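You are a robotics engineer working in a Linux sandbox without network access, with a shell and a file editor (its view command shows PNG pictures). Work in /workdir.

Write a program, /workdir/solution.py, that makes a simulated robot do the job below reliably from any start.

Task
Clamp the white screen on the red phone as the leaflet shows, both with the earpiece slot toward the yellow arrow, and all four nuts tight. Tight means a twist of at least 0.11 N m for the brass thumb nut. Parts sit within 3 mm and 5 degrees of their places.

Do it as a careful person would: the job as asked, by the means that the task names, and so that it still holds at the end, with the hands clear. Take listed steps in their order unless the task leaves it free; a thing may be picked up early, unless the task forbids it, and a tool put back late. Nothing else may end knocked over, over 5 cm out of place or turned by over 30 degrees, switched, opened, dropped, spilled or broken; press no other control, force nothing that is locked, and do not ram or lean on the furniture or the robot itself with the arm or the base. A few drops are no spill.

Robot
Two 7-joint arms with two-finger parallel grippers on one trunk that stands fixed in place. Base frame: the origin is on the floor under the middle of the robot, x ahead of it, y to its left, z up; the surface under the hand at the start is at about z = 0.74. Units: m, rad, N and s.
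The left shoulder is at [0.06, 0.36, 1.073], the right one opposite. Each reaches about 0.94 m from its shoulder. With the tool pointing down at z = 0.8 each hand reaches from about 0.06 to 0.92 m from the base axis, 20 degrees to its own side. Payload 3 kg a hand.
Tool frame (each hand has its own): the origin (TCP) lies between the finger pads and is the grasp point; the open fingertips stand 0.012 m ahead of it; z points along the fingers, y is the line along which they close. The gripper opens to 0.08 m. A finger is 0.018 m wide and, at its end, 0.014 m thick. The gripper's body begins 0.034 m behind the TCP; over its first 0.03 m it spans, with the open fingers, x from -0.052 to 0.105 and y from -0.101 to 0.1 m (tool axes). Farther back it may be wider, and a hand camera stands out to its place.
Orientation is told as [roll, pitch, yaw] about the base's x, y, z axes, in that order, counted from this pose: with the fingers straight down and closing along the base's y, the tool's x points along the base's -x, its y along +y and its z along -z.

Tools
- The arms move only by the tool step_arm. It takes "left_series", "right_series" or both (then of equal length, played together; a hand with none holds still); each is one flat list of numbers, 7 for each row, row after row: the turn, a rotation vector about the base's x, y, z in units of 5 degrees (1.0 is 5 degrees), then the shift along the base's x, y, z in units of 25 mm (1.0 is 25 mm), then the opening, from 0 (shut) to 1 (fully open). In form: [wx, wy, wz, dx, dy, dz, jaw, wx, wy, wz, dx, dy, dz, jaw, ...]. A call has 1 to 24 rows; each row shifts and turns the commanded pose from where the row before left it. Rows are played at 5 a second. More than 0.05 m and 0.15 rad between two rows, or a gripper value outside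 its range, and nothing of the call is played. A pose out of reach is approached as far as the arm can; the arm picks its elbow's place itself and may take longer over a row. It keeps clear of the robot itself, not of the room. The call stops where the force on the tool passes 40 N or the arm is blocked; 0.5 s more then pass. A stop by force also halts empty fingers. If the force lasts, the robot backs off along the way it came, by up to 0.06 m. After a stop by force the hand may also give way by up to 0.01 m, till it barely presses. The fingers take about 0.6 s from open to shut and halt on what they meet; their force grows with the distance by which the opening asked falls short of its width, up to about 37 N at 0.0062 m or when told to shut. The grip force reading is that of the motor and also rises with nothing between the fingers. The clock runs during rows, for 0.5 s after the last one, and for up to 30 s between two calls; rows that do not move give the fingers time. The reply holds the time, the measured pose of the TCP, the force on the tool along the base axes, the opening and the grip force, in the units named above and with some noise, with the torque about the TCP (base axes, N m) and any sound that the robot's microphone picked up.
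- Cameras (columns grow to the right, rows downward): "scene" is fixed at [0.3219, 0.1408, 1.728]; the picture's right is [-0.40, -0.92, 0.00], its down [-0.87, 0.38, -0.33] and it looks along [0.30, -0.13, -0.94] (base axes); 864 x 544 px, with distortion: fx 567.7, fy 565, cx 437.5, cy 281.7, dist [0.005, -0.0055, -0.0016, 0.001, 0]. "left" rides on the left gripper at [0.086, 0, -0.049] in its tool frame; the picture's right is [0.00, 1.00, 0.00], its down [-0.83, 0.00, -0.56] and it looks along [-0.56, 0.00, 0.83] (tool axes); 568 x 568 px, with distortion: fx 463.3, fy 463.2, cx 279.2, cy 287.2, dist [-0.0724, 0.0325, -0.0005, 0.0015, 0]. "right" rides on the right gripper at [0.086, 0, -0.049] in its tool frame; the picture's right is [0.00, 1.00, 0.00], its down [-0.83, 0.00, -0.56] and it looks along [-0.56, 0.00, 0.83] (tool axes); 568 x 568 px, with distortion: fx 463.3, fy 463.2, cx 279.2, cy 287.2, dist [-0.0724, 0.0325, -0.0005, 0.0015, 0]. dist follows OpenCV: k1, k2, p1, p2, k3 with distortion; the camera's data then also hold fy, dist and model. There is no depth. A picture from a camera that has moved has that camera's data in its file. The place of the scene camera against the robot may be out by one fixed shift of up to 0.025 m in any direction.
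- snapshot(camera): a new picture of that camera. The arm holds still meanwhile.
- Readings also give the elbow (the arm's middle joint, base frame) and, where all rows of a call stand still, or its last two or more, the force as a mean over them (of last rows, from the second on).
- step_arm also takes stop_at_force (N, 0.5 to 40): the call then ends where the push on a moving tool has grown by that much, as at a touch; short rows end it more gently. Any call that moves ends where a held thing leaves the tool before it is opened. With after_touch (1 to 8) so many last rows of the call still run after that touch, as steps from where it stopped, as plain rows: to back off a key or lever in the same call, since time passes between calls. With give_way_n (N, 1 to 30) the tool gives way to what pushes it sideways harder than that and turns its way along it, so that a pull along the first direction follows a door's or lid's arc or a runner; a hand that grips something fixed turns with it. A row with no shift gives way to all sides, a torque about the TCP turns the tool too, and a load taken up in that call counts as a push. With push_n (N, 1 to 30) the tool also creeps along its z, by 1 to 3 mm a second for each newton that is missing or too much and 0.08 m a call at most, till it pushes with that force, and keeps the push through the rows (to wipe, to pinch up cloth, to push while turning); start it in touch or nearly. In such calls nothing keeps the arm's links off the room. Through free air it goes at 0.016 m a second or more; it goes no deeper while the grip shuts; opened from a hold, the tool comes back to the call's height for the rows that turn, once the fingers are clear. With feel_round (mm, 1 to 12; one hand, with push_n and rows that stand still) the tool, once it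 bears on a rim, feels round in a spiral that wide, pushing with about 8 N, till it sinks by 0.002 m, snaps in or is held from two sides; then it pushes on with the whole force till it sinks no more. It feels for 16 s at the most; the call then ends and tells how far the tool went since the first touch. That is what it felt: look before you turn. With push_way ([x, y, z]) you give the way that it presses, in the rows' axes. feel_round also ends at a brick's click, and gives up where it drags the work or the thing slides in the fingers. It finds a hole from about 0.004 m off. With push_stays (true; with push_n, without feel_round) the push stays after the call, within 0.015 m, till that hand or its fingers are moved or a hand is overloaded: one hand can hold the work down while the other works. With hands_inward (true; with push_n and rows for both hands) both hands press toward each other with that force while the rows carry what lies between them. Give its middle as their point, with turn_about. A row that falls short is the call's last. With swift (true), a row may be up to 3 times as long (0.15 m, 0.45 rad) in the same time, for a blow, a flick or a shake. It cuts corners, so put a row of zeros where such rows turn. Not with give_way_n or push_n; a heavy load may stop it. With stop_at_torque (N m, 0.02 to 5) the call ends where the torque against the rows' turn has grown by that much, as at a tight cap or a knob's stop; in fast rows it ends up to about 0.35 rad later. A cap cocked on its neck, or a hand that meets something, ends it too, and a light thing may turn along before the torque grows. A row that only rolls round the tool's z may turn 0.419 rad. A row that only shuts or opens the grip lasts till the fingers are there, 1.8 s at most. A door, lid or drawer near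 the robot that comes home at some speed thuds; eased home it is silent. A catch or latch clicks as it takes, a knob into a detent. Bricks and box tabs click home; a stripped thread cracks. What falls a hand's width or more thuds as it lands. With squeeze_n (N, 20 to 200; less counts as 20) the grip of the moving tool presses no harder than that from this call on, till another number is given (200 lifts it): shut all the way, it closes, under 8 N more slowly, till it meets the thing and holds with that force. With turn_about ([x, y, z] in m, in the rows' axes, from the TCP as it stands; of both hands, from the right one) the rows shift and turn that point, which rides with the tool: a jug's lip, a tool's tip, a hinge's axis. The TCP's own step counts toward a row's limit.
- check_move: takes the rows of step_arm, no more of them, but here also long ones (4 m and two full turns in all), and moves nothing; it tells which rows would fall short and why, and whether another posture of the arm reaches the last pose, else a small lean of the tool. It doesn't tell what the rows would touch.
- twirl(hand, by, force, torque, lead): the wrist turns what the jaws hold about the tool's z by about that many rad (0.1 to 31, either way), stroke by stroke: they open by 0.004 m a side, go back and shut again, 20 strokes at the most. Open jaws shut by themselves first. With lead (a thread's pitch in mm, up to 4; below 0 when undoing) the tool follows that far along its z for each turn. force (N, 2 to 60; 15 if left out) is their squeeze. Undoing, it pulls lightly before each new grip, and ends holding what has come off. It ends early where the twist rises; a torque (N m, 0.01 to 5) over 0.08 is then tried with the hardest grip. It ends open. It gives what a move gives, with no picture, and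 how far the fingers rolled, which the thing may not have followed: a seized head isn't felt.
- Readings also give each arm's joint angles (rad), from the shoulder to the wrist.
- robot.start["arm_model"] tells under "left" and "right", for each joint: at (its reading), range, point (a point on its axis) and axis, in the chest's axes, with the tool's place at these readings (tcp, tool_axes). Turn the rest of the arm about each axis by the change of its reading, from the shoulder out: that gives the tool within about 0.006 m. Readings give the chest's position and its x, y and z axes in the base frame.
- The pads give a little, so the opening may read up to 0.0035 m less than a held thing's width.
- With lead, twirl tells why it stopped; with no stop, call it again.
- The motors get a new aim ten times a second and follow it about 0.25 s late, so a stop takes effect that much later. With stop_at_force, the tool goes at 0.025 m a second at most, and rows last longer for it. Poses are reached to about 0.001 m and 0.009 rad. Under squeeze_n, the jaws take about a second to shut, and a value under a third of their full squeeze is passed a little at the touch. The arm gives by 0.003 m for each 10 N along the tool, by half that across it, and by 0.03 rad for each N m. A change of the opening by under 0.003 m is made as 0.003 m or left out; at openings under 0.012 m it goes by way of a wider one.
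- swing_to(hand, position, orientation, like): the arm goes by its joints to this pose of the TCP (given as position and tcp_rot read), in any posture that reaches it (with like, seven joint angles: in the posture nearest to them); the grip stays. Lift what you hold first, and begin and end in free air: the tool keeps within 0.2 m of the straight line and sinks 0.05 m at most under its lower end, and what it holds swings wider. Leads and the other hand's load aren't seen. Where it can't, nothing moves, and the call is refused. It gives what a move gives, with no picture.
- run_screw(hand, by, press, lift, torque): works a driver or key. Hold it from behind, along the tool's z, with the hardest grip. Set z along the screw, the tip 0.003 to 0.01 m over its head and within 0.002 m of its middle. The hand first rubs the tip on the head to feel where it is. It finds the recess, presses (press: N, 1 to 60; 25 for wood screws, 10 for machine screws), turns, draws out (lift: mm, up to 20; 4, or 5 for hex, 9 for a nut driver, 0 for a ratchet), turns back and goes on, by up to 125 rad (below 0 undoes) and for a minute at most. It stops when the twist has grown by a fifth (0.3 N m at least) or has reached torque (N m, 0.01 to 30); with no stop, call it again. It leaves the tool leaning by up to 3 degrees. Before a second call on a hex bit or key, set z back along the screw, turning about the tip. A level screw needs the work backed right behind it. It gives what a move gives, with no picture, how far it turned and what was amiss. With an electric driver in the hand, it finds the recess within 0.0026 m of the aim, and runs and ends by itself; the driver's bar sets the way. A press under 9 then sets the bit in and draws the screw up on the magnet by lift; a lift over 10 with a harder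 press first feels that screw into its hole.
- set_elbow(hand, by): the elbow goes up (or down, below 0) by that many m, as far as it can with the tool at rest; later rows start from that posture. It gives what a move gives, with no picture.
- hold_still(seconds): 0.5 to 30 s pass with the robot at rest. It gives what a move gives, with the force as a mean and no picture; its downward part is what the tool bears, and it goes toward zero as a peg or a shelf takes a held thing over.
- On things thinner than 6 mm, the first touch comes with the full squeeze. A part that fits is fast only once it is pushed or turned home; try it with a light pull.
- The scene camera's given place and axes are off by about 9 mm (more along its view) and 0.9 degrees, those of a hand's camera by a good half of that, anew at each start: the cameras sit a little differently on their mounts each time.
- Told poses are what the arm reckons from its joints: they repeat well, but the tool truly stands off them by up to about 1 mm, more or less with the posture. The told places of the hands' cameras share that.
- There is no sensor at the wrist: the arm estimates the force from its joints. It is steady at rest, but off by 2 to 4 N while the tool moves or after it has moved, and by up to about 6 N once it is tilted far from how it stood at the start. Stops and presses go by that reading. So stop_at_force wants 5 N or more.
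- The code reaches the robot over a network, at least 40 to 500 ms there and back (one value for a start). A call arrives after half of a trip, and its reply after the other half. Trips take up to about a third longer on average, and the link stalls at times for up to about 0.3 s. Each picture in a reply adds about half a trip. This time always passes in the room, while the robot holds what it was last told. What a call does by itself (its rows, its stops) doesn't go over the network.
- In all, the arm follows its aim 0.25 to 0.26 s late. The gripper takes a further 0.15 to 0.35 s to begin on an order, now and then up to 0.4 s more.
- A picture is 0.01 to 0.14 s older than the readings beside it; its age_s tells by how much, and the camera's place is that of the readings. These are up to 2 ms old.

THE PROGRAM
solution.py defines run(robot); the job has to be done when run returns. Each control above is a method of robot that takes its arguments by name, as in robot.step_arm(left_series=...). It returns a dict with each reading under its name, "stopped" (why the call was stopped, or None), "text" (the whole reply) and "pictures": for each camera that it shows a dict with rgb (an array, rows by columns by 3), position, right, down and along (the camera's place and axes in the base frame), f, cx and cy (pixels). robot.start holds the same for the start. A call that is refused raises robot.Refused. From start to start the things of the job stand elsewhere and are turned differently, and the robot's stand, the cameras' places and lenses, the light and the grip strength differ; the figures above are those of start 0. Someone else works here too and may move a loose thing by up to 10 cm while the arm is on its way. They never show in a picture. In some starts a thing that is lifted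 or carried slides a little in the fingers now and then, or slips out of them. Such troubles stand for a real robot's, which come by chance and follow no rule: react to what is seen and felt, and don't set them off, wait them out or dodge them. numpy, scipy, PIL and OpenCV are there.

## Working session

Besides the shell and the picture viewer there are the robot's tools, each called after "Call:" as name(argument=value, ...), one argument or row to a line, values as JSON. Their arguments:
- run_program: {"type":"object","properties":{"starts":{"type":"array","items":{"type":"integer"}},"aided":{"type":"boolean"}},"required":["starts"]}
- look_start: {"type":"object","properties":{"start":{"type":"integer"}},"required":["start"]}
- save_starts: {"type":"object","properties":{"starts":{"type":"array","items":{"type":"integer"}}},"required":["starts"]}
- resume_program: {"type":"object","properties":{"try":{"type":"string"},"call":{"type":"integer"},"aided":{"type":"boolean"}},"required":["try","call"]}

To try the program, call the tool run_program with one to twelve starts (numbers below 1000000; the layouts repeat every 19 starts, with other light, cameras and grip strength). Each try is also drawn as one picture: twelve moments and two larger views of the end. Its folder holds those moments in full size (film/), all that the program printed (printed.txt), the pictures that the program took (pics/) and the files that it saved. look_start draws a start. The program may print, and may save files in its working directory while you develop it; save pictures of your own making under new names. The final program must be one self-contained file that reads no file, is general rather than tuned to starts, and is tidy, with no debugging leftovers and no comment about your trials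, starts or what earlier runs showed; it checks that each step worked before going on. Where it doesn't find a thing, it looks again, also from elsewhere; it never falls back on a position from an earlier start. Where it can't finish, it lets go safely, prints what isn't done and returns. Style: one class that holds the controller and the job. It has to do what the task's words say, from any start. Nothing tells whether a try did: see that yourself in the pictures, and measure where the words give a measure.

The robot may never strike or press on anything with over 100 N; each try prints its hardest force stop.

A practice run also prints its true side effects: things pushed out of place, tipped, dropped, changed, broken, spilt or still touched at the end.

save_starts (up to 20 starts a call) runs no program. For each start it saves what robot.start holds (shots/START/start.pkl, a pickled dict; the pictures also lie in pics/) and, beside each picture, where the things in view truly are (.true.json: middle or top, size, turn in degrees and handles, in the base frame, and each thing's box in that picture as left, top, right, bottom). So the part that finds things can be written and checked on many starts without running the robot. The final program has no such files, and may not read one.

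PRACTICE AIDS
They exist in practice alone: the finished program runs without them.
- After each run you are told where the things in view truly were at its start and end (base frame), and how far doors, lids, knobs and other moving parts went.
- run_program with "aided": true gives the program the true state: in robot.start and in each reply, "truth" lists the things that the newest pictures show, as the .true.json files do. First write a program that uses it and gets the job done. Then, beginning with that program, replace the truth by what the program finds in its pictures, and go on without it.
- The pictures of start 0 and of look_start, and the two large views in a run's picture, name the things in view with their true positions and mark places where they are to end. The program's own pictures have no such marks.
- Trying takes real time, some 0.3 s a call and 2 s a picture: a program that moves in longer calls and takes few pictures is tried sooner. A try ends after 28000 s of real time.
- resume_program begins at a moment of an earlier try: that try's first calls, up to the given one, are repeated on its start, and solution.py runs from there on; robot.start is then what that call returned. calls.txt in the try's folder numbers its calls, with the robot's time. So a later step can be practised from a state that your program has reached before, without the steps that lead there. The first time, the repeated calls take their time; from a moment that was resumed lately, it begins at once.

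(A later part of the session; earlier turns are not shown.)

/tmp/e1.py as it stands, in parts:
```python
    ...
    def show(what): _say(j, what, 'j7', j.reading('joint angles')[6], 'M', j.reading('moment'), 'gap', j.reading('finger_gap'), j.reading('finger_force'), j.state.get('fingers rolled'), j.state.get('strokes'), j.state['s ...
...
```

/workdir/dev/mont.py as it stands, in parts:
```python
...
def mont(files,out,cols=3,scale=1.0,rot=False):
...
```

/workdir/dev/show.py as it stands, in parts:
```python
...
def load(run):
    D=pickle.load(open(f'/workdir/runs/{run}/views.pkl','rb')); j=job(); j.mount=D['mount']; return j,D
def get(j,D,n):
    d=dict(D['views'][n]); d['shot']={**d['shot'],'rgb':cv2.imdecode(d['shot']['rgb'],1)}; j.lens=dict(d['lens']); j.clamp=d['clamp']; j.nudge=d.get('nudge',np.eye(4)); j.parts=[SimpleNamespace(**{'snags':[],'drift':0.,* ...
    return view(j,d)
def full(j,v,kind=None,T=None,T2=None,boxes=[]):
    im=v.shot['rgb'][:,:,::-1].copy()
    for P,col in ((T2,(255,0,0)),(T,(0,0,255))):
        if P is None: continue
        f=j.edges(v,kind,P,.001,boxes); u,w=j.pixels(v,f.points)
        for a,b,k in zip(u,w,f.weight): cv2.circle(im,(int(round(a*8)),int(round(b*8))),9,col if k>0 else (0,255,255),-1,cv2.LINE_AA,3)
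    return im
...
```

Call:
run_program(
  starts=[13,51,4,2,7,101,104,105,106,107,110,112],
  aided=true,
)

```text
start 13: the program ran to its end; ended at 1655 s after 494 calls; force stops 0; side effects: none; picture: runs/021_start13/film.png
truly, at the start (base frame, m): green rubber pad middle [0.659, 0.255, 0.756], turned -90.0 degrees; red phone body middle [0.559, -0.155, 0.758], turned -90.0 degrees; white phone screen middle [0.559, 0.255, 0.756], turned -90.0 degrees; orange rubber pad middle [0.659, -0.155, 0.756], turned -90.0 degrees; aluminium pressure plate middle [0.759, 0.255, 0.758], turned -90.0 degrees; black clamp bar middle [0.723, -0.116, 0.75], turned -177.0 degrees; black clamp bar middle [0.489, -0.234, 0.748], turned 178.0 degrees; brass thumb nut middle [0.768, 0.158, 0.753], turned -66.0 degrees; brass thumb nut middle [0.451, 0.148, 0.747], turned 26.0 degrees; brass thumb nut middle [0.569, 0.039, 0.753], turned 11.0 degrees; brass thumb nut middle [0.769, -0.236, 0.753], turned 47.0 degrees; blue screen clamp middle [0.669, 0.05, 0.777], turned -90.0 degrees; black lead middle [0.352, -0.48, 0.742]; grey work board middle [0.759, 0.05, 0.747], turned -90.0 degrees; blue slim plug middle [0.457, -0.57, 0.744], turned -90.0 degrees
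truly, at the end (base frame, m): green rubber pad middle [0.669, 0.05, 0.762], turned -90.0 degrees; red phone body middle [0.669, 0.05, 0.769], turned -90.0 degrees; orange rubber pad middle [0.669, 0.05, 0.777], turned -90.0 degrees; aluminium pressure plate middle [0.669, 0.049, 0.784], turned -90.0 degrees; black clamp bar middle [0.667, 0.085, 0.792], turned 90.0 degrees; black clamp bar middle [0.668, 0.014, 0.792], turned 90.0 degrees; brass thumb nut middle [0.627, 0.014, 0.804], turned -78.0 degrees; brass thumb nut middle [0.711, 0.014, 0.804], turned -82.0 degrees; brass thumb nut middle [0.71, 0.086, 0.804], turned 56.0 degrees; brass thumb nut middle [0.626, 0.086, 0.804], turned -20.0 degrees; blue wide plug middle [0.458, -0.622, 0.744], turned -90.0 degrees; blue slim plug middle [0.457, -0.57, 0.744], turned -90.0 degrees; blue lead middle [0.352, -0.596, 0.742]; red slim plug middle [0.457, -0.686, 0.744], turned -90.0 degrees; black barrel plug middle [0.458, -0.506, 0.745], turned -90.0 degrees; red lead middle [0.352, -0.712, 0.742]
end t 1655.2 cpu 90

start 51: the program ran to its end; ended at 2049 s after 605 calls; force stops 0; side effects: none; picture: runs/021_start51/film.png
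truly, at the start (base frame, m): green rubber pad middle [0.659, 0.255, 0.756], turned -90.0 degrees; red phone body middle [0.559, -0.155, 0.758], turned -90.0 degrees; white phone screen middle [0.559, 0.255, 0.756], turned -90.0 degrees; orange rubber pad middle [0.659, -0.155, 0.756], turned -90.0 degrees; aluminium pressure plate middle [0.759, 0.255, 0.758], turned -90.0 degrees; black clamp bar middle [0.723, -0.116, 0.75], turned -177.0 degrees; black clamp bar middle [0.489, -0.234, 0.748], turned 178.0 degrees; brass thumb nut middle [0.768, 0.158, 0.753], turned -65.0 degrees; brass thumb nut middle [0.451, 0.148, 0.747], turned 26.0 degrees; brass thumb nut middle [0.569, 0.039, 0.753], turned 11.0 degrees; brass thumb nut middle [0.769, -0.236, 0.753], turned 47.0 degrees; blue screen clamp middle [0.669, 0.05, 0.777], turned -90.0 degrees; black lead middle [0.352, -0.48, 0.742]
truly, at the end (base frame, m): green rubber pad middle [0.665, 0.05, 0.762], turned -92.0 degrees; red phone body middle [0.665, 0.05, 0.769], turned -91.0 degrees; orange rubber pad middle [0.665, 0.05, 0.778], turned -91.0 degrees; aluminium pressure plate middle [0.665, 0.051, 0.784], turned -91.0 degrees; black clamp bar middle [0.666, 0.087, 0.792], turned 89.0 degrees; black clamp bar middle [0.665, 0.015, 0.792], turned -91.0 degrees; brass thumb nut middle [0.622, 0.015, 0.804], turned -86.0 degrees; brass thumb nut middle [0.706, 0.013, 0.804], turned -79.0 degrees; brass thumb nut middle [0.708, 0.085, 0.804], turned -23.0 degrees; brass thumb nut middle [0.624, 0.087, 0.804], turned -25.0 degrees; blue wide plug middle [0.458, -0.622, 0.744], turned -90.0 degrees; blue slim plug middle [0.457, -0.57, 0.744], turned -90.0 degrees; blue lead middle [0.353, -0.596, 0.742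]; red slim plug middle [0.457, -0.686, 0.744], turned -90.0 degrees; black barrel plug middle [0.458, -0.506, 0.745], turned -90.0 degrees; red lead middle [0.352, -0.712, 0.742]
end t 2048.9 cpu 148

start 4: the program ran to its end; ended at 1824 s after 487 calls; force stops 0; side effects: none; picture: runs/021_start4/film.png
truly, at the start (base frame, m): green rubber pad middle [0.659, 0.205, 0.756], turned -90.0 degrees; red phone body middle [0.559, -0.205, 0.758], turned -90.0 degrees; white phone screen middle [0.559, 0.205, 0.756], turned -90.0 degrees; orange rubber pad middle [0.659, -0.205, 0.756], turned -90.0 degrees; aluminium pressure plate middle [0.759, 0.205, 0.758], turned -90.0 degrees; black clamp bar middle [0.781, -0.074, 0.75], turned 168.0 degrees; black clamp bar middle [0.811, -0.31, 0.75], turned -144.0 degrees; brass thumb nut middle [0.416, -0.05, 0.747], turned 88.0 degrees; brass thumb nut middle [0.768, 0.045, 0.753], turned -105.0 degrees; brass thumb nut middle [0.593, 0.118, 0.753], turned -169.0 degrees; brass thumb nut middle [0.492, -0.124, 0.75], turned 145.0 degrees; blue screen clamp middle [0.669, 0.0, 0.777], turned -90.0 degrees; grey work board middle [0.759, 0.0, 0.747], turned -90.0 degrees
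truly, at the end (base frame, m): green rubber pad middle [0.668, 0.001, 0.762], turned -90.0 degrees; red phone body middle [0.668, 0.001, 0.769], turned -90.0 degrees; orange rubber pad middle [0.668, 0.0, 0.777], turned -90.0 degrees; aluminium pressure plate middle [0.668, 0.001, 0.784], turned -90.0 degrees; black clamp bar middle [0.669, -0.035, 0.792], turned 90.0 degrees; black clamp bar middle [0.667, 0.036, 0.792], turned -89.0 degrees; brass thumb nut middle [0.625, 0.036, 0.804], turned -6.0 degrees; brass thumb nut middle [0.709, 0.037, 0.804], turned -127.0 degrees; brass thumb nut middle [0.626, -0.036, 0.804], turned 97.0 degrees; brass thumb nut middle [0.71, -0.035, 0.804], turned -34.0 degrees; blue slim plug middle [0.457, -0.62, 0.744], turned -90.0 degrees; black barrel plug middle [0.458, -0.556, 0.745], turned -90.0 degrees; blue wide plug middle [0.458, -0.672, 0.744], turned -90.0 degrees; blue lead middle [0.353, -0.646, 0.742]; black barrel plug middle [0.458, -0.504, 0.745], turned -90.0 degrees; black lead middle [0.352, -0.53, 0.742]
end t 1824.3 cpu 101

start 2: the program ran to its end; ended at 1761 s after 514 calls; force stops 0; side effects: none; picture: runs/021_start2/film.png
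truly, at the start (base frame, m): green rubber pad middle [0.659, 0.255, 0.756], turned -90.0 degrees; red phone body middle [0.559, -0.155, 0.758], turned -90.0 degrees; white phone screen middle [0.559, 0.255, 0.756], turned -90.0 degrees; orange rubber pad middle [0.659, -0.155, 0.756], turned -90.0 degrees; aluminium pressure plate middle [0.759, 0.255, 0.758], turned -90.0 degrees; black clamp bar middle [0.684, -0.274, 0.75], turned -90.0 degrees; black clamp bar middle [0.489, -0.224, 0.748], turned 12.0 degrees; brass thumb nut middle [0.773, 0.093, 0.753], turned 6.0 degrees; brass thumb nut middle [0.486, 0.042, 0.75], turned 80.0 degrees; brass thumb nut middle [0.556, 0.087, 0.753], turned -108.0 degrees; brass thumb nut middle [0.79, -0.236, 0.754], turned -140.0 degrees; blue screen clamp middle [0.669, 0.05, 0.777], turned -90.0 degrees; grey work board middle [0.759, 0.05, 0.747], turned -90.0 degrees; leaflet middle [0.918, 0.05, 0.879], turned -90.0 degrees; black barrel plug middle [0.458, -0.454, 0.745], turned -90.0 degrees
truly, at the end (base frame, m): green rubber pad middle [0.667, 0.049, 0.762], turned -90.0 degrees; red phone body middle [0.668, 0.05, 0.769], turned -90.0 degrees; orange rubber pad middle [0.668, 0.049, 0.777], turned -90.0 degrees; aluminium pressure plate middle [0.668, 0.05, 0.784], turned -90.0 degrees; black clamp bar middle [0.668, 0.013, 0.792], turned -90.0 degrees; black clamp bar middle [0.667, 0.086, 0.792], turned 91.0 degrees; brass thumb nut middle [0.709, 0.086, 0.804], turned -32.0 degrees; brass thumb nut middle [0.709, 0.014, 0.804], turned -124.0 degrees; brass thumb nut middle [0.625, 0.014, 0.804], turned -169.0 degrees; brass thumb nut middle [0.625, 0.086, 0.804], turned 153.0 degrees; blue wide plug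 middle [0.458, -0.622, 0.744], turned -90.0 degrees; blue slim plug middle [0.457, -0.57, 0.744], turned -90.0 degrees; blue lead middle [0.353, -0.596, 0.742]; red slim plug middle [0.457, -0.686, 0.744], turned -90.0 degrees; black barrel plug middle [0.458, -0.506, 0.745], turned -90.0 degrees; red lead middle [0.352, -0.712, 0.742]
the nut slipped out
the fingers did not close on the nut
end t 1761.4 cpu 88

start 7: the program ran to its end; ended at 1757 s after 499 calls; force stops 0; side effects: none; picture: runs/021_start7/film.png
truly, at the start (base frame, m): green rubber pad middle [0.659, 0.205, 0.756], turned -90.0 degrees; red phone body middle [0.559, -0.205, 0.758], turned -90.0 degrees; white phone screen middle [0.559, 0.205, 0.756], turned -90.0 degrees; orange rubber pad middle [0.659, -0.205, 0.756], turned -90.0 degrees; aluminium pressure plate middle [0.759, 0.205, 0.758], turned -90.0 degrees; black clamp bar middle [0.761, -0.175, 0.75], turned -90.0 degrees; black clamp bar middle [0.814, -0.279, 0.75], turned -169.0 degrees; brass thumb nut middle [0.554, 0.084, 0.753], turned 90.0 degrees; brass thumb nut middle [0.781, 0.102, 0.753], turned 116.0 degrees; brass thumb nut middle [0.481, -0.049, 0.747], turned -166.0 degrees; brass thumb nut middle [0.7, -0.297, 0.753], turned -51.0 degrees; blue screen clamp middle [0.669, 0.0, 0.777], turned -90.0 degrees; grey work board middle [0.759, 0.0, 0.747], turned -90.0 degrees
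truly, at the end (base frame, m): green rubber pad middle [0.668, 0.001, 0.762], turned -90.0 degrees; red phone body middle [0.668, 0.0, 0.769], turned -90.0 degrees; orange rubber pad middle [0.669, 0.0, 0.777], turned -90.0 degrees; aluminium pressure plate middle [0.669, 0.0, 0.784], turned -90.0 degrees; black clamp bar middle [0.668, 0.036, 0.792], turned -90.0 degrees; black clamp bar middle [0.668, -0.036, 0.792], turned 91.0 degrees; brass thumb nut middle [0.627, -0.036, 0.804], turned -33.0 degrees; brass thumb nut middle [0.71, 0.037, 0.804], turned 105.0 degrees; brass thumb nut middle [0.711, -0.035, 0.804], turned 161.0 degrees; brass thumb nut middle [0.626, 0.036, 0.804], turned -119.0 degrees; blue slim plug middle [0.457, -0.62, 0.744], turned -90.0 degrees; black barrel plug middle [0.458, -0.556, 0.745], turned -90.0 degrees; blue wide plug middle [0.458, -0.672, 0.744], turned -90.0 degrees; blue lead middle [0.353, -0.646, 0.742]; black barrel plug middle [0.458, -0.504, 0.745], turned -90.0 degrees; black lead middle [0.352, -0.53, 0.742]
the nut slipped out
end t 1756.6 cpu 72

start 101: the program ran to its end; ended at 1845 s after 493 calls; force stops 0; side effects: none; picture: runs/021_start101/film.png
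truly, at the start (base frame, m): green rubber pad middle [0.659, 0.255, 0.756], turned -90.0 degrees; red phone body middle [0.559, -0.155, 0.758], turned -90.0 degrees; white phone screen middle [0.559, 0.255, 0.756], turned -90.0 degrees; orange rubber pad middle [0.659, -0.155, 0.756], turned -90.0 degrees; aluminium pressure plate middle [0.759, 0.255, 0.758], turned -90.0 degrees; black clamp bar middle [0.77, -0.254, 0.75], turned -104.0 degrees; black clamp bar middle [0.761, -0.185, 0.75], turned -90.0 degrees; brass thumb nut middle [0.5, 0.032, 0.753], turned 85.0 degrees; brass thumb nut middle [0.779, 0.145, 0.753], turned -165.0 degrees; brass thumb nut middle [0.781, 0.064, 0.753], turned 142.0 degrees; brass thumb nut middle [0.743, -0.074, 0.753], turned 165.0 degrees; blue screen clamp middle [0.669, 0.05, 0.777], turned -90.0 degrees; grey work board middle [0.759, 0.05, 0.747], turned -90.0 degrees; leaflet middle [0.918, 0.05, 0.879], turned -90.0 degrees
truly, at the end (base frame, m): green rubber pad middle [0.668, 0.05, 0.762], turned -90.0 degrees; red phone body middle [0.667, 0.049, 0.769], turned -90.0 degrees; orange rubber pad middle [0.668, 0.05, 0.777], turned -90.0 degrees; aluminium pressure plate middle [0.668, 0.05, 0.784], turned -90.0 degrees; black clamp bar middle [0.668, 0.014, 0.792], turned -90.0 degrees; black clamp bar middle [0.667, 0.085, 0.792], turned -90.0 degrees; brass thumb nut middle [0.626, 0.086, 0.804], turned -12.0 degrees; brass thumb nut middle [0.71, 0.086, 0.804], turned -170.0 degrees; brass thumb nut middle [0.625, 0.014, 0.804], turned 78.0 degrees; brass thumb nut middle [0.709, 0.014, 0.804], turned 165.0 degrees; blue wide plug middle [0.458, -0.622, 0.744], turned -90.0 degrees; blue slim plug middle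 [0.457, -0.57, 0.744], turned -90.0 degrees; blue lead middle [0.352, -0.596, 0.742]; red slim plug middle [0.457, -0.686, 0.744], turned -90.0 degrees; black barrel plug middle [0.458, -0.506, 0.745], turned -90.0 degrees; red lead middle [0.352, -0.712, 0.742]
end t 1844.6 cpu 75

start 104: the program ran to its end; ended at 2896 s after 618 calls; force stops 1, the hardest at 40 N; side effects: none; picture: runs/021_start104/film.png
truly, at the start (base frame, m): green rubber pad middle [0.659, 0.255, 0.756], turned -90.0 degrees; red phone body middle [0.559, -0.155, 0.758], turned -90.0 degrees; white phone screen middle [0.559, 0.255, 0.756], turned -90.0 degrees; orange rubber pad middle [0.659, -0.155, 0.756], turned -90.0 degrees; aluminium pressure plate middle [0.759, 0.255, 0.758], turned -90.0 degrees; black clamp bar middle [0.761, -0.125, 0.75], turned -90.0 degrees; black clamp bar middle [0.775, -0.28, 0.75], turned -144.0 degrees; brass thumb nut middle [0.501, 0.045, 0.753], turned 49.0 degrees; brass thumb nut middle [0.761, 0.123, 0.753], turned 107.0 degrees; brass thumb nut middle [0.754, 0.058, 0.753], turned 161.0 degrees; brass thumb nut middle [0.524, -0.008, 0.753], turned -91.0 degrees; blue screen clamp middle [0.669, 0.05, 0.777], turned -90.0 degrees; grey work board middle [0.759, 0.05, 0.747], turned -90.0 degrees; leaflet middle [0.918, 0.05, 0.879], turned -90.0 degrees
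truly, at the end (base frame, m): green rubber pad middle [0.668, 0.051, 0.762], turned -90.0 degrees; red phone body middle [0.668, 0.05, 0.769], turned -90.0 degrees; orange rubber pad middle [0.668, 0.051, 0.777], turned -90.0 degrees; aluminium pressure plate middle [0.669, 0.051, 0.784], turned -90.0 degrees; black clamp bar middle [0.668, 0.015, 0.792], turned -90.0 degrees; black clamp bar middle [0.668, 0.087, 0.792], turned -90.0 degrees; brass thumb nut middle [0.626, 0.086, 0.804], turned -32.0 degrees; brass thumb nut middle [0.626, 0.014, 0.804], turned 106.0 degrees; brass thumb nut middle [0.71, 0.086, 0.804], turned 86.0 degrees; brass thumb nut middle [0.71, 0.014, 0.804], turned -159.0 degrees; blue wide plug middle [0.458, -0.622, 0.744], turned -90.0 degrees; blue slim plug middle [0.457, -0.57, 0.744], turned -90.0 degrees; blue lead middle [0.352, -0.596, 0.742]; red slim plug middle [0.457, -0.686, 0.744], turned -90.0 degrees; black barrel plug middle [0.458, -0.506, 0.745], turned -90.0 degrees; red lead middle [0.352, -0.712, 0.742]
the fingers did not close on the plate
end t 2895.8 cpu 1136

start 105: the program ran to its end; ended at 1798 s after 514 calls; force stops 0; side effects: none; picture: runs/021_start105/film.png
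truly, at the start (base frame, m): green rubber pad middle [0.659, 0.205, 0.756], turned -90.0 degrees; red phone body middle [0.559, -0.205, 0.758], turned -90.0 degrees; white phone screen middle [0.559, 0.205, 0.756], turned -90.0 degrees; orange rubber pad middle [0.659, -0.205, 0.756], turned -90.0 degrees; aluminium pressure plate middle [0.759, 0.205, 0.758], turned -90.0 degrees; black clamp bar middle [0.761, -0.175, 0.75], turned -90.0 degrees; black clamp bar middle [0.758, -0.288, 0.75], turned -127.0 degrees; brass thumb nut middle [0.557, 0.023, 0.753], turned -75.0 degrees; brass thumb nut middle [0.493, -0.05, 0.75], turned -28.0 degrees; brass thumb nut middle [0.419, -0.018, 0.747], turned -171.0 degrees; brass thumb nut middle [0.786, 0.062, 0.753], turned -48.0 degrees; blue screen clamp middle [0.669, 0.0, 0.777], turned -90.0 degrees; grey work board middle [0.759, 0.0, 0.747], turned -90.0 degrees; leaflet middle [0.918, 0.0, 0.879], turned -90.0 degrees
truly, at the end (base frame, m): green rubber pad middle [0.669, 0.001, 0.762], turned -90.0 degrees; red phone body middle [0.669, 0.001, 0.768], turned -90.0 degrees; orange rubber pad middle [0.669, 0.0, 0.778], turned -90.0 degrees; aluminium pressure plate middle [0.669, 0.001, 0.784], turned -90.0 degrees; black clamp bar middle [0.668, 0.036, 0.792], turned -91.0 degrees; black clamp bar middle [0.668, -0.034, 0.792], turned -90.0 degrees; brass thumb nut middle [0.626, -0.035, 0.804], turned -64.0 degrees; brass thumb nut middle [0.71, -0.036, 0.804], turned 122.0 degrees; brass thumb nut middle [0.627, 0.037, 0.804], turned 94.0 degrees; brass thumb nut middle [0.711, 0.036, 0.804], turned -139.0 degrees; blue slim plug middle [0.457, -0.62, 0.744], turned -90.0 degrees; black barrel plug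 middle [0.458, -0.556, 0.745], turned -90.0 degrees; blue wide plug middle [0.458, -0.672, 0.744], turned -90.0 degrees; blue lead middle [0.353, -0.646, 0.742]; black barrel plug middle [0.458, -0.504, 0.745], turned -90.0 degrees; black lead middle [0.352, -0.53, 0.742]
the green pad slipped out
the screen slipped out
the fingers did not close on the bar
end t 1798.1 cpu 123

start 106: the program ran to its end; ended at 1743 s after 512 calls; force stops 0; side effects: none; picture: runs/021_start106/film.png
truly, at the start (base frame, m): green rubber pad middle [0.659, 0.205, 0.756], turned -90.0 degrees; red phone body middle [0.559, -0.205, 0.758], turned -90.0 degrees; white phone screen middle [0.559, 0.205, 0.756], turned -90.0 degrees; orange rubber pad middle [0.659, -0.205, 0.756], turned -90.0 degrees; aluminium pressure plate middle [0.759, 0.205, 0.758], turned -90.0 degrees; black clamp bar middle [0.722, -0.309, 0.75], turned 86.0 degrees; black clamp bar middle [0.748, -0.219, 0.75], turned 37.0 degrees; brass thumb nut middle [0.519, -0.041, 0.753], turned -36.0 degrees; brass thumb nut middle [0.575, 0.085, 0.753], turned -113.0 degrees; brass thumb nut middle [0.77, -0.038, 0.753], turned 159.0 degrees; brass thumb nut middle [0.493, -0.26, 0.751], turned -108.0 degrees; blue screen clamp middle [0.669, 0.0, 0.777], turned -90.0 degrees; grey work board middle [0.759, 0.0, 0.747], turned -90.0 degrees; leaflet middle [0.918, 0.0, 0.879], turned -90.0 degrees; black barrel plug middle [0.458, -0.504, 0.745], turned -90.0 degrees
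truly, at the end (base frame, m): green rubber pad middle [0.668, 0.0, 0.762], turned -90.0 degrees; red phone body middle [0.669, -0.001, 0.769], turned -90.0 degrees; orange rubber pad middle [0.668, -0.001, 0.777], turned -90.0 degrees; aluminium pressure plate middle [0.669, 0.0, 0.784], turned -90.0 degrees; black clamp bar middle [0.667, 0.035, 0.792], turned 91.0 degrees; black clamp bar middle [0.669, -0.037, 0.792], turned 90.0 degrees; brass thumb nut middle [0.626, 0.035, 0.804], turned -109.0 degrees; brass thumb nut middle [0.627, -0.037, 0.804], turned -120.0 degrees; brass thumb nut middle [0.71, 0.036, 0.804], turned 143.0 degrees; brass thumb nut middle [0.711, -0.036, 0.804], turned 81.0 degrees; blue slim plug middle [0.457, -0.62, 0.744], turned -90.0 degrees; black barrel plug middle [0.458, -0.556, 0.745], turned -90.0 degrees; blue wide plug middle [0.458, -0.672, 0.744], turned -90.0 degrees; blue lead middle [0.353, -0.646, 0.742]; black barrel plug middle [0.458, -0.504, 0.745], turned -90.0 degrees; black lead middle [0.352, -0.53, 0.742]
end t 1743.1 cpu 81

start 107: the program ran to its end; ended at 1668 s after 462 calls; force stops 0; side effects: none; picture: runs/021_start107/film.png
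truly, at the start (base frame, m): green rubber pad middle [0.659, 0.155, 0.756], turned -90.0 degrees; red phone body middle [0.559, -0.255, 0.758], turned -90.0 degrees; white phone screen middle [0.559, 0.155, 0.756], turned -90.0 degrees; orange rubber pad middle [0.659, -0.255, 0.756], turned -90.0 degrees; aluminium pressure plate middle [0.759, 0.155, 0.758], turned -90.0 degrees; black clamp bar middle [0.761, -0.225, 0.75], turned -90.0 degrees; black clamp bar middle [0.777, -0.331, 0.75], turned -113.0 degrees; brass thumb nut middle [0.569, 0.064, 0.753], turned 5.0 degrees; brass thumb nut middle [0.758, -0.001, 0.753], turned 156.0 degrees; brass thumb nut middle [0.576, -0.025, 0.753], turned -111.0 degrees; brass thumb nut middle [0.579, -0.36, 0.753], turned -129.0 degrees; blue screen clamp middle [0.669, -0.05, 0.777], turned -90.0 degrees; grey work board middle [0.759, -0.05, 0.747], turned -90.0 degrees; leaflet middle [0.918, -0.05, 0.879], turned -90.0 degrees
truly, at the end (base frame, m): green rubber pad middle [0.668, -0.052, 0.762], turned -90.0 degrees; red phone body middle [0.669, -0.051, 0.769], turned -91.0 degrees; orange rubber pad middle [0.669, -0.051, 0.777], turned -90.0 degrees; aluminium pressure plate middle [0.669, -0.05, 0.784], turned -90.0 degrees; black clamp bar middle [0.668, -0.016, 0.792], turned -90.0 degrees; black clamp bar middle [0.668, -0.088, 0.792], turned -90.0 degrees; brass thumb nut middle [0.71, -0.087, 0.804], turned -96.0 degrees; brass thumb nut middle [0.626, -0.087, 0.804], turned 103.0 degrees; brass thumb nut middle [0.711, -0.015, 0.804], turned -127.0 degrees; brass thumb nut middle [0.627, -0.015, 0.804], turned 178.0 degrees; black barrel plug middle [0.458, -0.606, 0.745], turned -90.0 degrees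; black barrel plug middle [0.458, -0.554, 0.745], turned -90.0 degrees; black lead middle [0.352, -0.58, 0.742]; blue slim plug middle [0.457, -0.67, 0.744], turned -90.0 degrees; blue lead middle [0.353, -0.696, 0.742]; blue wide plug middle [0.458, -0.722, 0.744], turned -90.0 degrees
the fingers did not close on the nut
end t 1668.0 cpu 87

start 110: the program ran to its end; ended at 1710 s after 520 calls; force stops 0; side effects: none; picture: runs/021_start110/film.png
truly, at the start (base frame, m): green rubber pad middle [0.659, 0.255, 0.756], turned -90.0 degrees; red phone body middle [0.559, -0.155, 0.758], turned -90.0 degrees; white phone screen middle [0.559, 0.255, 0.756], turned -90.0 degrees; orange rubber pad middle [0.659, -0.155, 0.756], turned -90.0 degrees; aluminium pressure plate middle [0.759, 0.255, 0.758], turned -90.0 degrees; black clamp bar middle [0.784, -0.236, 0.75], turned 85.0 degrees; black clamp bar middle [0.761, -0.185, 0.75], turned -90.0 degrees; brass thumb nut middle [0.762, 0.116, 0.753], turned -9.0 degrees; brass thumb nut middle [0.554, 0.078, 0.753], turned 90.0 degrees; brass thumb nut middle [0.51, 0.008, 0.753], turned -105.0 degrees; brass thumb nut middle [0.554, -0.034, 0.753], turned 90.0 degrees; blue screen clamp middle [0.669, 0.05, 0.777], turned -90.0 degrees; grey work board middle [0.759, 0.05, 0.747], turned -90.0 degrees; black barrel plug middle [0.458, -0.506, 0.745], turned -90.0 degrees; black lead middle [0.352, -0.48, 0.742]
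truly, at the end (base frame, m): green rubber pad middle [0.669, 0.051, 0.762], turned -90.0 degrees; red phone body middle [0.669, 0.05, 0.769], turned -90.0 degrees; orange rubber pad middle [0.669, 0.05, 0.777], turned -90.0 degrees; aluminium pressure plate middle [0.669, 0.051, 0.784], turned -90.0 degrees; black clamp bar middle [0.668, 0.014, 0.792], turned 91.0 degrees; black clamp bar middle [0.668, 0.085, 0.792], turned -90.0 degrees; brass thumb nut middle [0.711, 0.086, 0.804], turned -36.0 degrees; brass thumb nut middle [0.627, 0.014, 0.804], turned 80.0 degrees; brass thumb nut middle [0.711, 0.014, 0.804], turned -171.0 degrees; brass thumb nut middle [0.627, 0.086, 0.804], turned -6.0 degrees; blue wide plug middle [0.458, -0.622, 0.744], turned -90.0 degrees; blue slim plug middle [0.457, -0.57, 0.744], turned -90.0 degrees; blue lead middle [0.353, -0.596, 0.742]; red slim plug middle [0.457, -0.686, 0.744], turned -90.0 degrees; black barrel plug middle [0.458, -0.506, 0.745], turned -90.0 degrees; red lead middle [0.352, -0.712, 0.742]
the orange pad slipped out
the nut slipped out
the nut slipped out
end t 1710.1 cpu 94

start 112: the program ran to its end; ended at 708 s after 362 calls; force stops 0; side effects: none; picture: runs/021_start112/film.png
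truly, at the start (base frame, m): green rubber pad middle [0.659, 0.255, 0.756], turned -90.0 degrees; red phone body middle [0.559, -0.155, 0.758], turned -90.0 degrees; white phone screen middle [0.559, 0.255, 0.756], turned -90.0 degrees; orange rubber pad middle [0.659, -0.155, 0.756], turned -90.0 degrees; aluminium pressure plate middle [0.759, 0.255, 0.758], turned -90.0 degrees; black clamp bar middle [0.737, -0.147, 0.75], turned -161.0 degrees; black clamp bar middle [0.8, -0.231, 0.75], turned 18.0 degrees; brass thumb nut middle [0.552, 0.053, 0.753], turned -33.0 degrees; brass thumb nut middle [0.475, 0.05, 0.747], turned 56.0 degrees; brass thumb nut middle [0.778, 0.038, 0.753], turned 1.0 degrees; brass thumb nut middle [0.639, -0.255, 0.753], turned 42.0 degrees; blue screen clamp middle [0.669, 0.05, 0.777], turned -90.0 degrees; black barrel plug middle [0.458, -0.454, 0.745], turned -90.0 degrees; grey work board middle [0.759, 0.05, 0.747], turned -90.0 degrees
truly, at the end (base frame, m): green rubber pad middle [0.669, 0.05, 0.762], turned -90.0 degrees; red phone body middle [0.67, 0.05, 0.769], turned -90.0 degrees; white phone screen middle [0.594, 0.224, 0.753], turned -77.0 degrees; orange rubber pad middle [0.659, -0.155, 0.756], turned -90.0 degrees; aluminium pressure plate middle [0.638, 0.254, 0.758], turned -83.0 degrees; black clamp bar middle [0.737, -0.147, 0.75], turned -161.0 degrees; black clamp bar middle [0.8, -0.231, 0.75], turned 18.0 degrees; brass thumb nut middle [0.552, 0.053, 0.753], turned -33.0 degrees; brass thumb nut middle [0.475, 0.05, 0.747], turned 56.0 degrees; brass thumb nut middle [0.778, 0.038, 0.753], turned 1.0 degrees; brass thumb nut middle [0.639, -0.255, 0.753], turned 42.0 degrees; blue wide plug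 middle [0.458, -0.622, 0.744], turned -90.0 degrees; blue slim plug middle [0.457, -0.57, 0.744], turned -90.0 degrees; blue lead middle [0.353, -0.596, 0.742]; red slim plug middle [0.457, -0.686, 0.744], turned -90.0 degrees; black barrel plug middle [0.458, -0.506, 0.745], turned -90.0 degrees
the screen slipped out
the screen slipped out
the plate slipped out
the hands can't get at the screen
the hands can't get at the screen
the hands can't get at the screen
the hands can't get at the screen
the hands can't get at the screen
the hands can't get at the screen
the hands can't get at the screen
the hands can't get at the screen
the hands can't get at the screen
the hands can't get at the screen
the hands can't get at the screen
the hands can't get at the screen
the hands can't get at the screen
the hands can't get at the screen
the hands can't get at the screen
the hands can't get at the screen
the hands can't get at the screen
the hands can't get at the screen
the hands can't get at the screen
the hands can't get at the screen
the hands can't get at the screen
stopped, since a screen could not be fitted; not done: fitting the screen, fitting the orange pad, fitting the plate, fitting the bars, fitting the nuts, tightening the nuts
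end t 707.7 cpu 171
```

```bash
cd /workdir; awk '/done: fitting the phone/{f=1} f' runs/021_start112/trace.txt | grep -v "check_hold\|unwind\|set_gap" | cut -c1-220 | head -48; grep -c "" runs/021_start112/trace.txt; grep "locate -> screen" runs/021_start112/trace.txt | tail -2
```

```text
   >>> done: fitting the phone
  204.4  advance ======== screen [0]
  204.4    carry_out screen left cost 0.31 take [-206.3, -107.8, 19.5] yaw-179.9  gap 0.069 skew 0.00 goal [0.0, 0.0, 28.5] yaw-0.0  seat 0
  207.5        fit pick screen moved [-0.2 -0.2  0.1] [ 0.  -0.1 -0.1] sup 0.81 pic 31
  213.8        lower -> -1.0 left tool [-206.3, -108.2, 18.5] yaw179.9  gap 0.0689 F[2.8, 1.4, -0.3] 
  218.7      pick -> left tool [-206.6, -108.1, 31.1] yaw179.9  gap 0.0538 F[0.6, 1.7, -0.2]  hold [-0.1, 0.0, 10.2] yaw179.9 
  220.7    carry_out RAISED RuntimeError('the screen slipped out') left tool [-160.8, -0.2, 42.6] yaw179.9  gap 0.0281 F[2.1, 1.0, 0.7] the held thing left the tool
   >>> the screen slipped out
  220.7  recover left tool [-160.8, -0.2, 42.6] yaw179.9  gap 0.0281 F[2.1, 1.0, 0.7] the held thing left the tool
  229.7    locate -> screen [-180.5, -48.3, 6.6] yaw0.2 z[-0.0, -0.19, 0.98] sup 0.84 pics [32, 33] TRUE [-182, -49, 7] yaw-90.0 tilt11
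  236.4    locate -> screen [-181.1, -48.3, 7.1] yaw0.0 z[-0.01, -0.17, 0.98] sup 0.71 pics [33, 34] TRUE [-182, -49, 7] yaw-90.0 tilt11
  247.1      fit follow_clamp clamp moved [0.1 0.2 0. ] [ 0. -0. -0.] sup 0.60 pic 35
  247.1    follow_clamp -> [0.0, 0.0, 0.0] yaw0.0 
  247.1  advance ======== screen [0]
  247.1    carry_out screen left cost 2.88 take [-196.1, -48.3, 14.4] yaw-180.0 z[-0.0, 0.04, -1.0] gap 0.072 skew 0.13 goal [-125.0, -230.0, -1.5] yaw0.0  seat None
  250.5        fit pick screen moved [-0.4 -0.2 -0.3] [0.1 0.6 0.1] sup 0.79 pic 37
  257.3        lower -> -0.4 left tool [-196.2, -48.5, 14.0] yaw179.9 z[-0.0, 0.04, -1.0] gap 0.0718 F[-0.3, 1.6, -0.2] TOUCH
  261.1      pick -> left tool [-196.6, -49.2, 26.0] yaw-179.7 z[-0.0, 0.04, -1.0] gap 0.0533 F[1.2, 0.9, -1.1]  hold [-15.0, -0.3, 7.2] yaw180.0 
  262.6    carry_out RAISED RuntimeError('the screen slipped out') left tool [-177.3, -108.9, 39.6] yaw-179.5 z[-0.01, 0.03, -1.0] gap 0.0262 F[1.6, 1.8, 0.4] the held thing left the tool
   >>> the screen slipped out
  262.6  recover left tool [-177.3, -108.9, 39.6] yaw-179.5 z[-0.01, 0.03, -1.0] gap 0.0262 F[1.6, 1.8, 0.4] the held thing left the tool
  271.4    locate -> screen [-175.5, -72.7, 7.2] yaw12.7 z[-0.05, 0.2, 0.98] sup 0.84 pics [38, 39] TRUE [-175, -74, 7] yaw-77.0 tilt12
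  278.0    locate -> screen [-175.5, -72.6, 7.0] yaw12.6 z[-0.05, 0.2, 0.98] sup 0.83 pics [39, 40] TRUE [-175, -74, 7] yaw-77.0 tilt12
  278.0  advance ======== screen [0]
  278.0    make_room screen
  278.0      carry_out plate left cost 1.12 take [-245.9, 92.0, 22.1] yaw0.3 z[0.17, 0.0, -0.99] gap 0.072 skew 0.00 goal [-125.0, -230.0, -2.0] yaw0.0  seat None
  285.9          fit pick plate moved [ 0.5 -0.4  0.2] [-0.   0.  -0.3] sup 0.70 pic 41
  292.3          lower -> -0.4 left tool [-245.9, 93.3, 21.7] yaw0.2 z[0.17, 0.0, -0.99] gap 0.072 F[0.8, 0.8, -0.2] 
  299.5        pick -> left tool [-246.8, 92.6, 34.1] yaw0.3 z[0.17, 0.0, -0.99] gap 0.0576 F[1.1, 0.8, -3.0]  hold [39.8, 0.0, 16.8] yaw-179.8 z[0.17, -0.0, -0.99]
  301.7      carry_out RAISED RuntimeError('the plate slipped out') left tool [-232.7, -75.2, 40.0] yaw-15.8 z[0.14, -0.0, -0.99] gap 0.0293 F[1.5, 0.1, -0.4] the held thing left the tool
   >>> the plate slipped out
  301.7  recover left tool [-232.7, -75.2, 40.0] yaw-15.8 z[0.14, -0.0, -0.99] gap 0.0293 F[1.5, 0.1, -0.4] the held thing left the tool
  310.7    locate -> plate [-205.0, -29.1, 12.2] yaw-173.1  sup 0.69 pics [42, 43] TRUE [-204, -30, 12] yaw-83.0 tilt0
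  317.3    locate -> plate [-204.8, -29.0, 12.4] yaw-173.2  sup 0.69 pics [43, 44] TRUE [-204, -30, 12] yaw-83.0 tilt0
  317.3  advance ======== screen [0]
  317.3    make_room screen
  317.3    make_room RAISED RuntimeError("the hands can't get at the screen") left tool [-230.7, -70.8, 192.9] yaw-120.8 z[-0.05, -0.09, -0.99] gap 0.0799 F[-0.4, 1.4, -1.7] 
   >>> the hands can't get at the screen
  317.3  recover left tool [-230.7, -70.8, 192.9] yaw-120.8 z[-0.05, -0.09, -0.99] gap 0.0799 F[-0.4, 1.4, -1.7] 
  324.0  advance ======== screen [0]
  328.8    locate -> screen [-175.1, -72.7, 7.4] yaw12.7 z[-0.05, 0.21, 0.98] sup 0.82 pics [45, 46] TRUE [-175, -74, 7] yaw-77.0 tilt12
  328.8    make_room screen
  328.8    make_room RAISED RuntimeError("the hands can't get at the screen") left tool [-186.7, -72.3, 117.1] yaw179.2 z[-0.1, 0.01, -0.99] gap 0.0799 F[2.4, 3.3, 0.4] 
   >>> the hands can't get at the screen
  328.8  recover left tool [-186.7, -72.3, 117.1] yaw179.2 z[-0.1, 0.01, -0.99] gap 0.0799 F[2.4, 3.3, 0.4] 
  336.7  advance ======== screen [0]
  341.3    locate -> screen [-175.2, -72.6, 7.3] yaw12.8 z[-0.05, 0.2, 0.98] sup 0.81 pics [47, 48] TRUE [-175, -74, 7] yaw-77.0 tilt12
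  341.3    make_room screen
283
  669.9    locate -> screen [-175.2, -72.5, 7.6] yaw12.8 z[-0.05, 0.2, 0.98] sup 0.79 pics [115, 116] TRUE [-175, -74, 7] yaw-77.0 tilt12
  688.4    locate -> screen [-175.3, -72.8, 7.7] yaw12.8 z[-0.04, 0.2, 0.98] sup 0.81 pics [119, 120] TRUE [-175, -74, 7] yaw-77.0 tilt12
```

```bash
cd /workdir; awk '/done: fitting the orange/{f=1} /done: fitting the plate/{f=0} f' runs/021_start104/trace.txt | grep -v "check_hold\|unwind\|set_gap\|fit " | cut -c1-220 | head -40; echo; grep "========\|>>>" runs/021_start104/trace.txt | cut -c1-60 | paste -s | cut -c1-2500
```

```text
   >>> done: fitting the orange pad
  716.0  advance ======== plate [0]
  716.0    carry_out plate left cost -0.20 take [-43.6, -236.9, 6.8] yaw-90.1  gap 0.072 skew 0.00 goal [0.0, 0.0, 39.0] yaw0.0  seat 0
  727.4        lower -> -0.3 left tool [-44.8, -236.9, 6.5] yaw-90.1  gap 0.0721 F[-2.2, 0.0, 4.5] TOUCH
  733.8      pick RAISED RuntimeError('the fingers did not close on the plate') left tool [-44.7, -237.1, 6.7] yaw-90.1  gap 0.0 F[-1.1, 1.2, 2.7] 
   >>> the fingers did not close on the plate
  733.8  recover left tool [-44.7, -237.1, 6.7] yaw-90.1  gap 0.0 F[-1.1, 1.2, 2.7] 
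  736.8  advance ======== plate [0]
  742.7    locate -> plate [-43.9, -235.3, -6.4] yaw90.4 z[0.07, -0.01, 1.0] sup 0.33 pics [67, 68]
  767.0    locate -> plate [-46.0, -235.3, -5.0] yaw90.1  sup 0.43 pics [68, 69]
  791.6    locate -> plate [-43.8, -233.2, -6.2] yaw89.3 z[0.05, 0.03, 1.0] sup 0.25 pics [69, 70]
  791.6    search plate
  833.5      locate -> plate [-42.8, -232.9, -9.5] yaw90.2  sup 0.34 pics [72, 73] TRUE [-206, 89, 12] yaw-90.0 tilt0
  861.4      locate -> plate [-45.9, -236.2, -5.3] yaw89.8  sup 0.38 pics [73, 74] TRUE [-206, 89, 12] yaw-90.0 tilt0
  890.1      locate -> plate [-45.1, -233.3, -5.6] yaw89.6 z[0.02, 0.02, 1.0] sup 0.35 pics [74, 75] TRUE [-206, 89, 12] yaw-90.0 tilt0
  917.2      locate -> plate [-42.2, -231.5, 3.7] yaw89.4 z[0.06, -0.12, 0.99] sup 0.36 pics [75, 76] TRUE [-206, 89, 12] yaw-90.0 tilt0
  949.9      locate -> plate [-128.1, -233.3, -0.5] yaw90.0 z[0.0, -0.07, 1.0] sup 0.34 pics [77, 78] TRUE [-206, 89, 12] yaw-90.0 tilt0
  979.4      locate -> plate [-124.0, -234.8, -4.2] yaw90.0 z[-0.0, -0.02, 1.0] sup 0.32 pics [78, 79] TRUE [-206, 89, 12] yaw-90.0 tilt0
 1011.3      locate -> plate [48.3, 56.5, 53.1] yaw-177.4 z[0.04, -0.04, 1.0] sup 0.36 pics [80, 81] TRUE [-206, 89, 12] yaw-90.0 tilt0
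 1040.7      locate -> plate [10.1, 148.8, 53.7] yaw-175.7 z[0.1, -0.66, 0.75] sup 0.41 pics [81, 82] TRUE [-206, 89, 12] yaw-90.0 tilt0
 1068.8      locate -> plate [19.0, 151.1, 51.4] yaw179.8 z[-0.01, -0.42, 0.91] sup 0.38 pics [82, 83] TRUE [-206, 89, 12] yaw-90.0 tilt0
 1094.1      locate -> plate [18.2, 153.2, 52.0] yaw179.2 z[-0.02, -0.58, 0.82] sup 0.37 pics [83, 84] TRUE [-206, 89, 12] yaw-90.0 tilt0
 1123.5      locate -> plate [30.6, 148.0, 76.9] yaw108.4 z[0.38, -0.07, 0.92] sup 0.48 pics [86, 87] TRUE [-206, 89, 12] yaw-90.0 tilt0
 1148.5      locate -> plate [76.4, 81.3, 37.3] yaw-172.6 z[0.14, -0.12, 0.98] sup 0.37 pics [87, 88] TRUE [-206, 89, 12] yaw-90.0 tilt0
 1177.2      locate -> plate [92.9, 91.6, 10.0] yaw179.2 z[-0.14, 0.03, 0.99] sup 0.25 pics [88, 89] TRUE [-206, 89, 12] yaw-90.0 tilt0
 1209.9      locate -> plate [99.3, 118.5, 7.5] yaw-179.1 z[-0.02, -0.01, 1.0] sup 0.26 pics [90, 91] TRUE [-206, 89, 12] yaw-90.0 tilt0
 1239.3      locate -> plate [138.0, 87.3, 3.9] yaw89.9  sup 0.34 pics [91, 92] TRUE [-206, 89, 12] yaw-90.0 tilt0
 1266.0      locate -> plate [136.6, 88.0, 5.2] yaw89.3 z[-0.01, 0.03, 1.0] sup 0.33 pics [92, 93] TRUE [-206, 89, 12] yaw-90.0 tilt0
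 1302.0      locate -> plate [-205.4, 89.0, 12.1] yaw180.0  sup 0.82 pics [95, 96] TRUE [-206, 89, 12] yaw-90.0 tilt0
 1302.0    carry_out plate left cost 0.73 take [-247.4, 89.0, 22.5] yaw180.0 z[0.17, -0.0, -0.99] gap 0.072 skew 0.00 goal [-175.0, -230.0, -2.0] yaw180.0  seat None
 1316.9        lower -> 0.3 left tool [-247.5, 90.7, 22.8] yaw180.0 z[0.17, -0.0, -0.99] gap 0.0721 F[0.7, -1.6, 5.2] 
 1320.6      pick -> left tool [-247.3, 88.9, 34.1] yaw180.0 z[0.17, -0.0, -0.99] gap 0.0575 F[0.0, -0.6, -0.1]  hold [-39.7, 0.0, 17.3] yaw-0.1 z[-0.17, -0.0, -0.99]
 1328.7      lower -> 0.0 left tool [-208.2, -229.3, 8.1] yaw-179.9 z[0.05, -0.0, -1.0] gap 0.0576 F[-0.3, 0.0, 3.9] 
 1328.7      let_go [-174.3, -229.3, -1.7] yaw-179.8 
 1333.3  advance ======== plate [0]
 1338.8    locate -> plate [-166.0, -229.8, 0.1] yaw-179.7 z[0.05, -0.01, 1.0] sup 0.58 pics [99, 100] TRUE [-167, -229, -2] yaw-90.0 tilt0
 1338.8    carry_out plate left cost -0.32 take [-166.0, -229.8, 8.8] yaw-179.7  gap 0.072 skew 0.01 goal [0.0, 0.0, 39.0] yaw180.0  seat 0
 1356.2        lower -> -1.2 left tool [-166.4, -230.0, 7.6] yaw-179.7  gap 0.0725 F[-0.3, -1.1, 3.7] 
 1363.9      pick -> left tool [-165.8, -230.7, 20.9] yaw-179.2  gap 0.0573 F[-1.7, 0.0, -0.5]  hold [0.4, 0.0, 8.3] yaw0.3 z[-0.04, 0.0, -1.0]
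 1373.1      lower -> -0.9 left tool [0.4, 0.3, 48.5] yaw-179.9  gap 0.0573 F[-0.8, 0.2, 3.4] 

   >>> done: finding the clamp and the parts	   >>> done: freeing the nuts	  580.4  advance ======== green pad [0]	   >>> done: fitting the green pad	  628.8  advance ======== phone [0]	   >>> done: fitting the phone	  656.5  advance ======== screen [0]	   >>> done: fitting the screen	  690.3  advance ======== orange pad [0]	   >>> done: fitting the orange pad	  716.0  advance ======== plate [0]	   >>> the fingers did not close on the plate	  736.8  advance ======== plate [0]	 1333.3  advance ======== plate [0]	   >>> done: fitting the plate	 1377.2  advance ======== bar [0, 1]	 1422.5  advance ======== bar [1]	   >>> done: fitting the bars	 1600.8  advance ======== nut [0, 1, 2, 3]	 1861.2  advance ======== nut [1, 2, 3]	 2109.4  advance ======== nut [2, 3]	 2389.5  advance ======== nut [3]	   >>> done: fitting the nuts	   >>> done: tightening the nuts
```

```bash
cd /workdir; sed -n 1,45p runs/021_start104/trace.txt | cut -c1-200; grep -n "40 N" runs/021_start104/trace.txt | cut -c1-250; cat > /tmp/b1.py <<'EOF'
exec(open('/workdir/dev/show.py').read().split("if __name__")[0])
j,D=load('021_start104'); ims=[]
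v=get(j,D,0); im=v.shot['rgb'][:,:,::-1].copy(); ims.append(cv2.resize(im[0:544,200:744],(568,568)))
for n in (66,67): ims.append(full(j,get(j,D,n)))
j,D=load('021_start112')
for n in (45,46,44): ims.append(full(j,get(j,D,n)))
mont(ims,'/workdir/dev/m1.png',3,.9)
EOF
python3 /tmp/b1.py
```

```text
   42.6        lower -> -0.4 left tool [-2.1, 0.7, 26.0] yaw-90.0  gap 0.0204 F[0.6, 0.8, 3.7] TOUCH
   43.9      feel_height -> 745.6 1
   43.9    calibrate -> left [668.6, 49.6, 745.6] yaw-90.3  lens [-4.  -0.1 13. ]
   82.2        lower -> -0.4 right tool [0.2, -1.5, 26.0] yaw-90.0  gap 0.02 F[-0.1, 0.1, 1.4] TOUCH
   83.3      feel_height -> 745.2 1
   83.3    calibrate -> right [668.7, 50.7, 745.2] yaw-90.0  lens [-2.9  2.5  6. ]
   99.3    locate -> plate [278.0, 48.4, 49.6] yaw-158.7 z[-0.07, 0.69, 0.72] sup 0.23 pics [14, 15] TRUE [-204, 90, 13] yaw-90.0 tilt0
  125.7    locate -> plate [230.5, 22.8, 6.6] yaw90.0 z[-0.01, -0.03, 1.0] sup 0.25 pics [15, 16] TRUE [-204, 90, 13] yaw-90.0 tilt0
  151.7    locate -> orange pad [204.9, -10.0, 11.1] yaw180.0  sup 0.75 pics [17, 18] TRUE [206, -10, 11] yaw-90.0 tilt0
  158.6    locate -> phone [205.5, -110.1, 11.8] yaw-0.0  sup 0.74 pics [19, 20] TRUE [206, -110, 13] yaw-90.0 tilt0
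  175.3    locate -> screen [-204.7, -111.0, 9.9] yaw0.0  sup 0.84 pics [21, 22] TRUE [-205, -111, 10] yaw-90.0 tilt0
  185.5    locate -> screen [-204.7, -111.1, 10.0] yaw0.0  sup 0.84 pics [22, 23] TRUE [-205, -111, 10] yaw-90.0 tilt0
  197.2    locate -> green pad [-203.8, -10.9, 10.8] yaw179.7 z[0.02, 0.0, 1.0] sup 0.60 pics [24, 25] TRUE [-205, -11, 10] yaw-90.0 tilt0
  200.8    locate -> green pad [-204.9, -10.8, 10.4] yaw-180.0  sup 0.65 pics [25, 26] TRUE [-205, -11, 10] yaw-90.0 tilt0
  200.8    search plate
  216.7      locate -> plate [438.4, 203.0, 74.5] yaw177.6 z[-0.03, -0.09, 1.0] sup 0.28 pics [28, 29] TRUE [-204, 90, 13] yaw-90.0 tilt0
  242.6      locate -> plate [527.9, 41.9, 66.8] yaw-164.2 z[-0.05, 0.2, 0.98] sup 0.30 pics [29, 30] TRUE [-204, 90, 13] yaw-90.0 tilt0
  277.2      locate -> plate [-43.3, -242.0, 4.1] yaw90.4 z[0.01, 0.08, 1.0] sup 0.43 pics [31, 32] TRUE [-204, 90, 13] yaw-90.0 tilt0
  307.5      locate -> plate [-43.6, -236.9, -0.7] yaw89.9  sup 0.52 pics [32, 33] TRUE [-204, 90, 13] yaw-90.0 tilt0
  307.5    search bar
  331.0      locate -> bar [240.4, 245.2, 59.1] yaw145.2 z[0.55, 0.8, 0.23] sup 0.18 pics [35, 36]
  363.4      locate -> bar [218.6, 251.3, 3.2] yaw89.8 z[-0.57, 0.0, 0.82] sup 0.25 pics [36, 37] TRUE [176, 92, 5] yaw-90.0 tilt0
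  400.4      locate -> bar [-60.1, 136.6, 24.1] yaw-178.2 z[0.01, 0.58, 0.81] sup 0.29 pics [38, 39]
  433.7      locate -> bar [-154.5, 112.4, -1.5] yaw105.6 z[-0.59, 0.05, 0.8] sup 0.26 pics [39, 40] TRUE [176, 92, 5] yaw-90.0 tilt0
  474.4      locate -> bar [329.6, 105.9, 4.1] yaw-144.2  sup 0.68 pics [42, 43] TRUE [331, 106, 5] yaw-144.0 tilt0
  474.4    search nut
  496.0      locate -> nut [57.9, -144.9, 7.3] yaw91.6  sup 0.68 pics [45, 46] TRUE [59, -145, 8] yaw-91.0 tilt0
  500.8      locate -> nut [58.1, -145.0, 7.5] yaw90.9  sup 0.69 pics [46, 47] TRUE [59, -145, 8] yaw-91.0 tilt0
  500.8    search nut
  520.0      locate -> nut [62.9, -146.6, 22.2] yaw90.0 z[-0.01, 0.73, 0.68] sup 0.32 pics [49, 50] TRUE [59, -145, 8] yaw-91.0 tilt0
  546.1      locate -> nut [71.8, -141.8, 22.0] yaw90.2 z[-0.12, 0.05, 0.99] sup 0.37 pics [50, 51] TRUE [59, -145, 8] yaw-91.0 tilt0
  574.7      locate -> nut [4.8, -167.4, 8.0] yaw89.9 z[-0.01, -0.03, 1.0] sup 0.70 pics [51, 52] TRUE [6, -168, 8] yaw49.0 tilt0
  580.4      locate -> nut [5.0, -167.0, 8.5] yaw90.8 z[0.04, -0.03, 1.0] sup 0.68 pics [52, 53] TRUE [6, -168, 8] yaw49.0 tilt0
  580.4  survey -> 
            green pad [-204.9, -10.8, 10.4] yaw-180.0 
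            orange pad [204.9, -10.0, 10.4] yaw180.0 
            phone [205.5, -110.1, 11.8] yaw-0.0 
            screen [-204.7, -111.1, 9.3] yaw0.0 
            plate [-43.6, -236.9, -2.2] yaw89.9 
            bar [-246.1, 92.3, 3.7] yaw179.6 
            bar [329.6, 105.9, 4.3] yaw-144.2 
            nut [38.7, -123.0, 8.9] yaw90.0 
            nut [-15.5, -146.7, 8.9] yaw90.0 
            nut [58.1, -145.0, 7.3] yaw0.0 
            nut [5.0, -167.0, 8.5] yaw0.0 
243: 2358.7        PLAY {} stopped in row 4 (left hand): the force on the tool passed its limit at 40 N (the readings are from after the stop); the commanded pose is now the measured one left tool [37.4, -47.5, 64.2] yaw-3.2 z[-0.02, -0.01, -1.0] gap
244: 2358.7      twirl -> (22, 0.06, 15) (15.359, False) strokes None j7 -3.655 left tool [37.4, -47.5, 64.2] yaw-3.2 z[-0.02, -0.01, -1.0] gap 0.0369 F[-1.2, -0.5, 3.3] the force on the tool passed its limit at 40 N (the readings are from after the 
```

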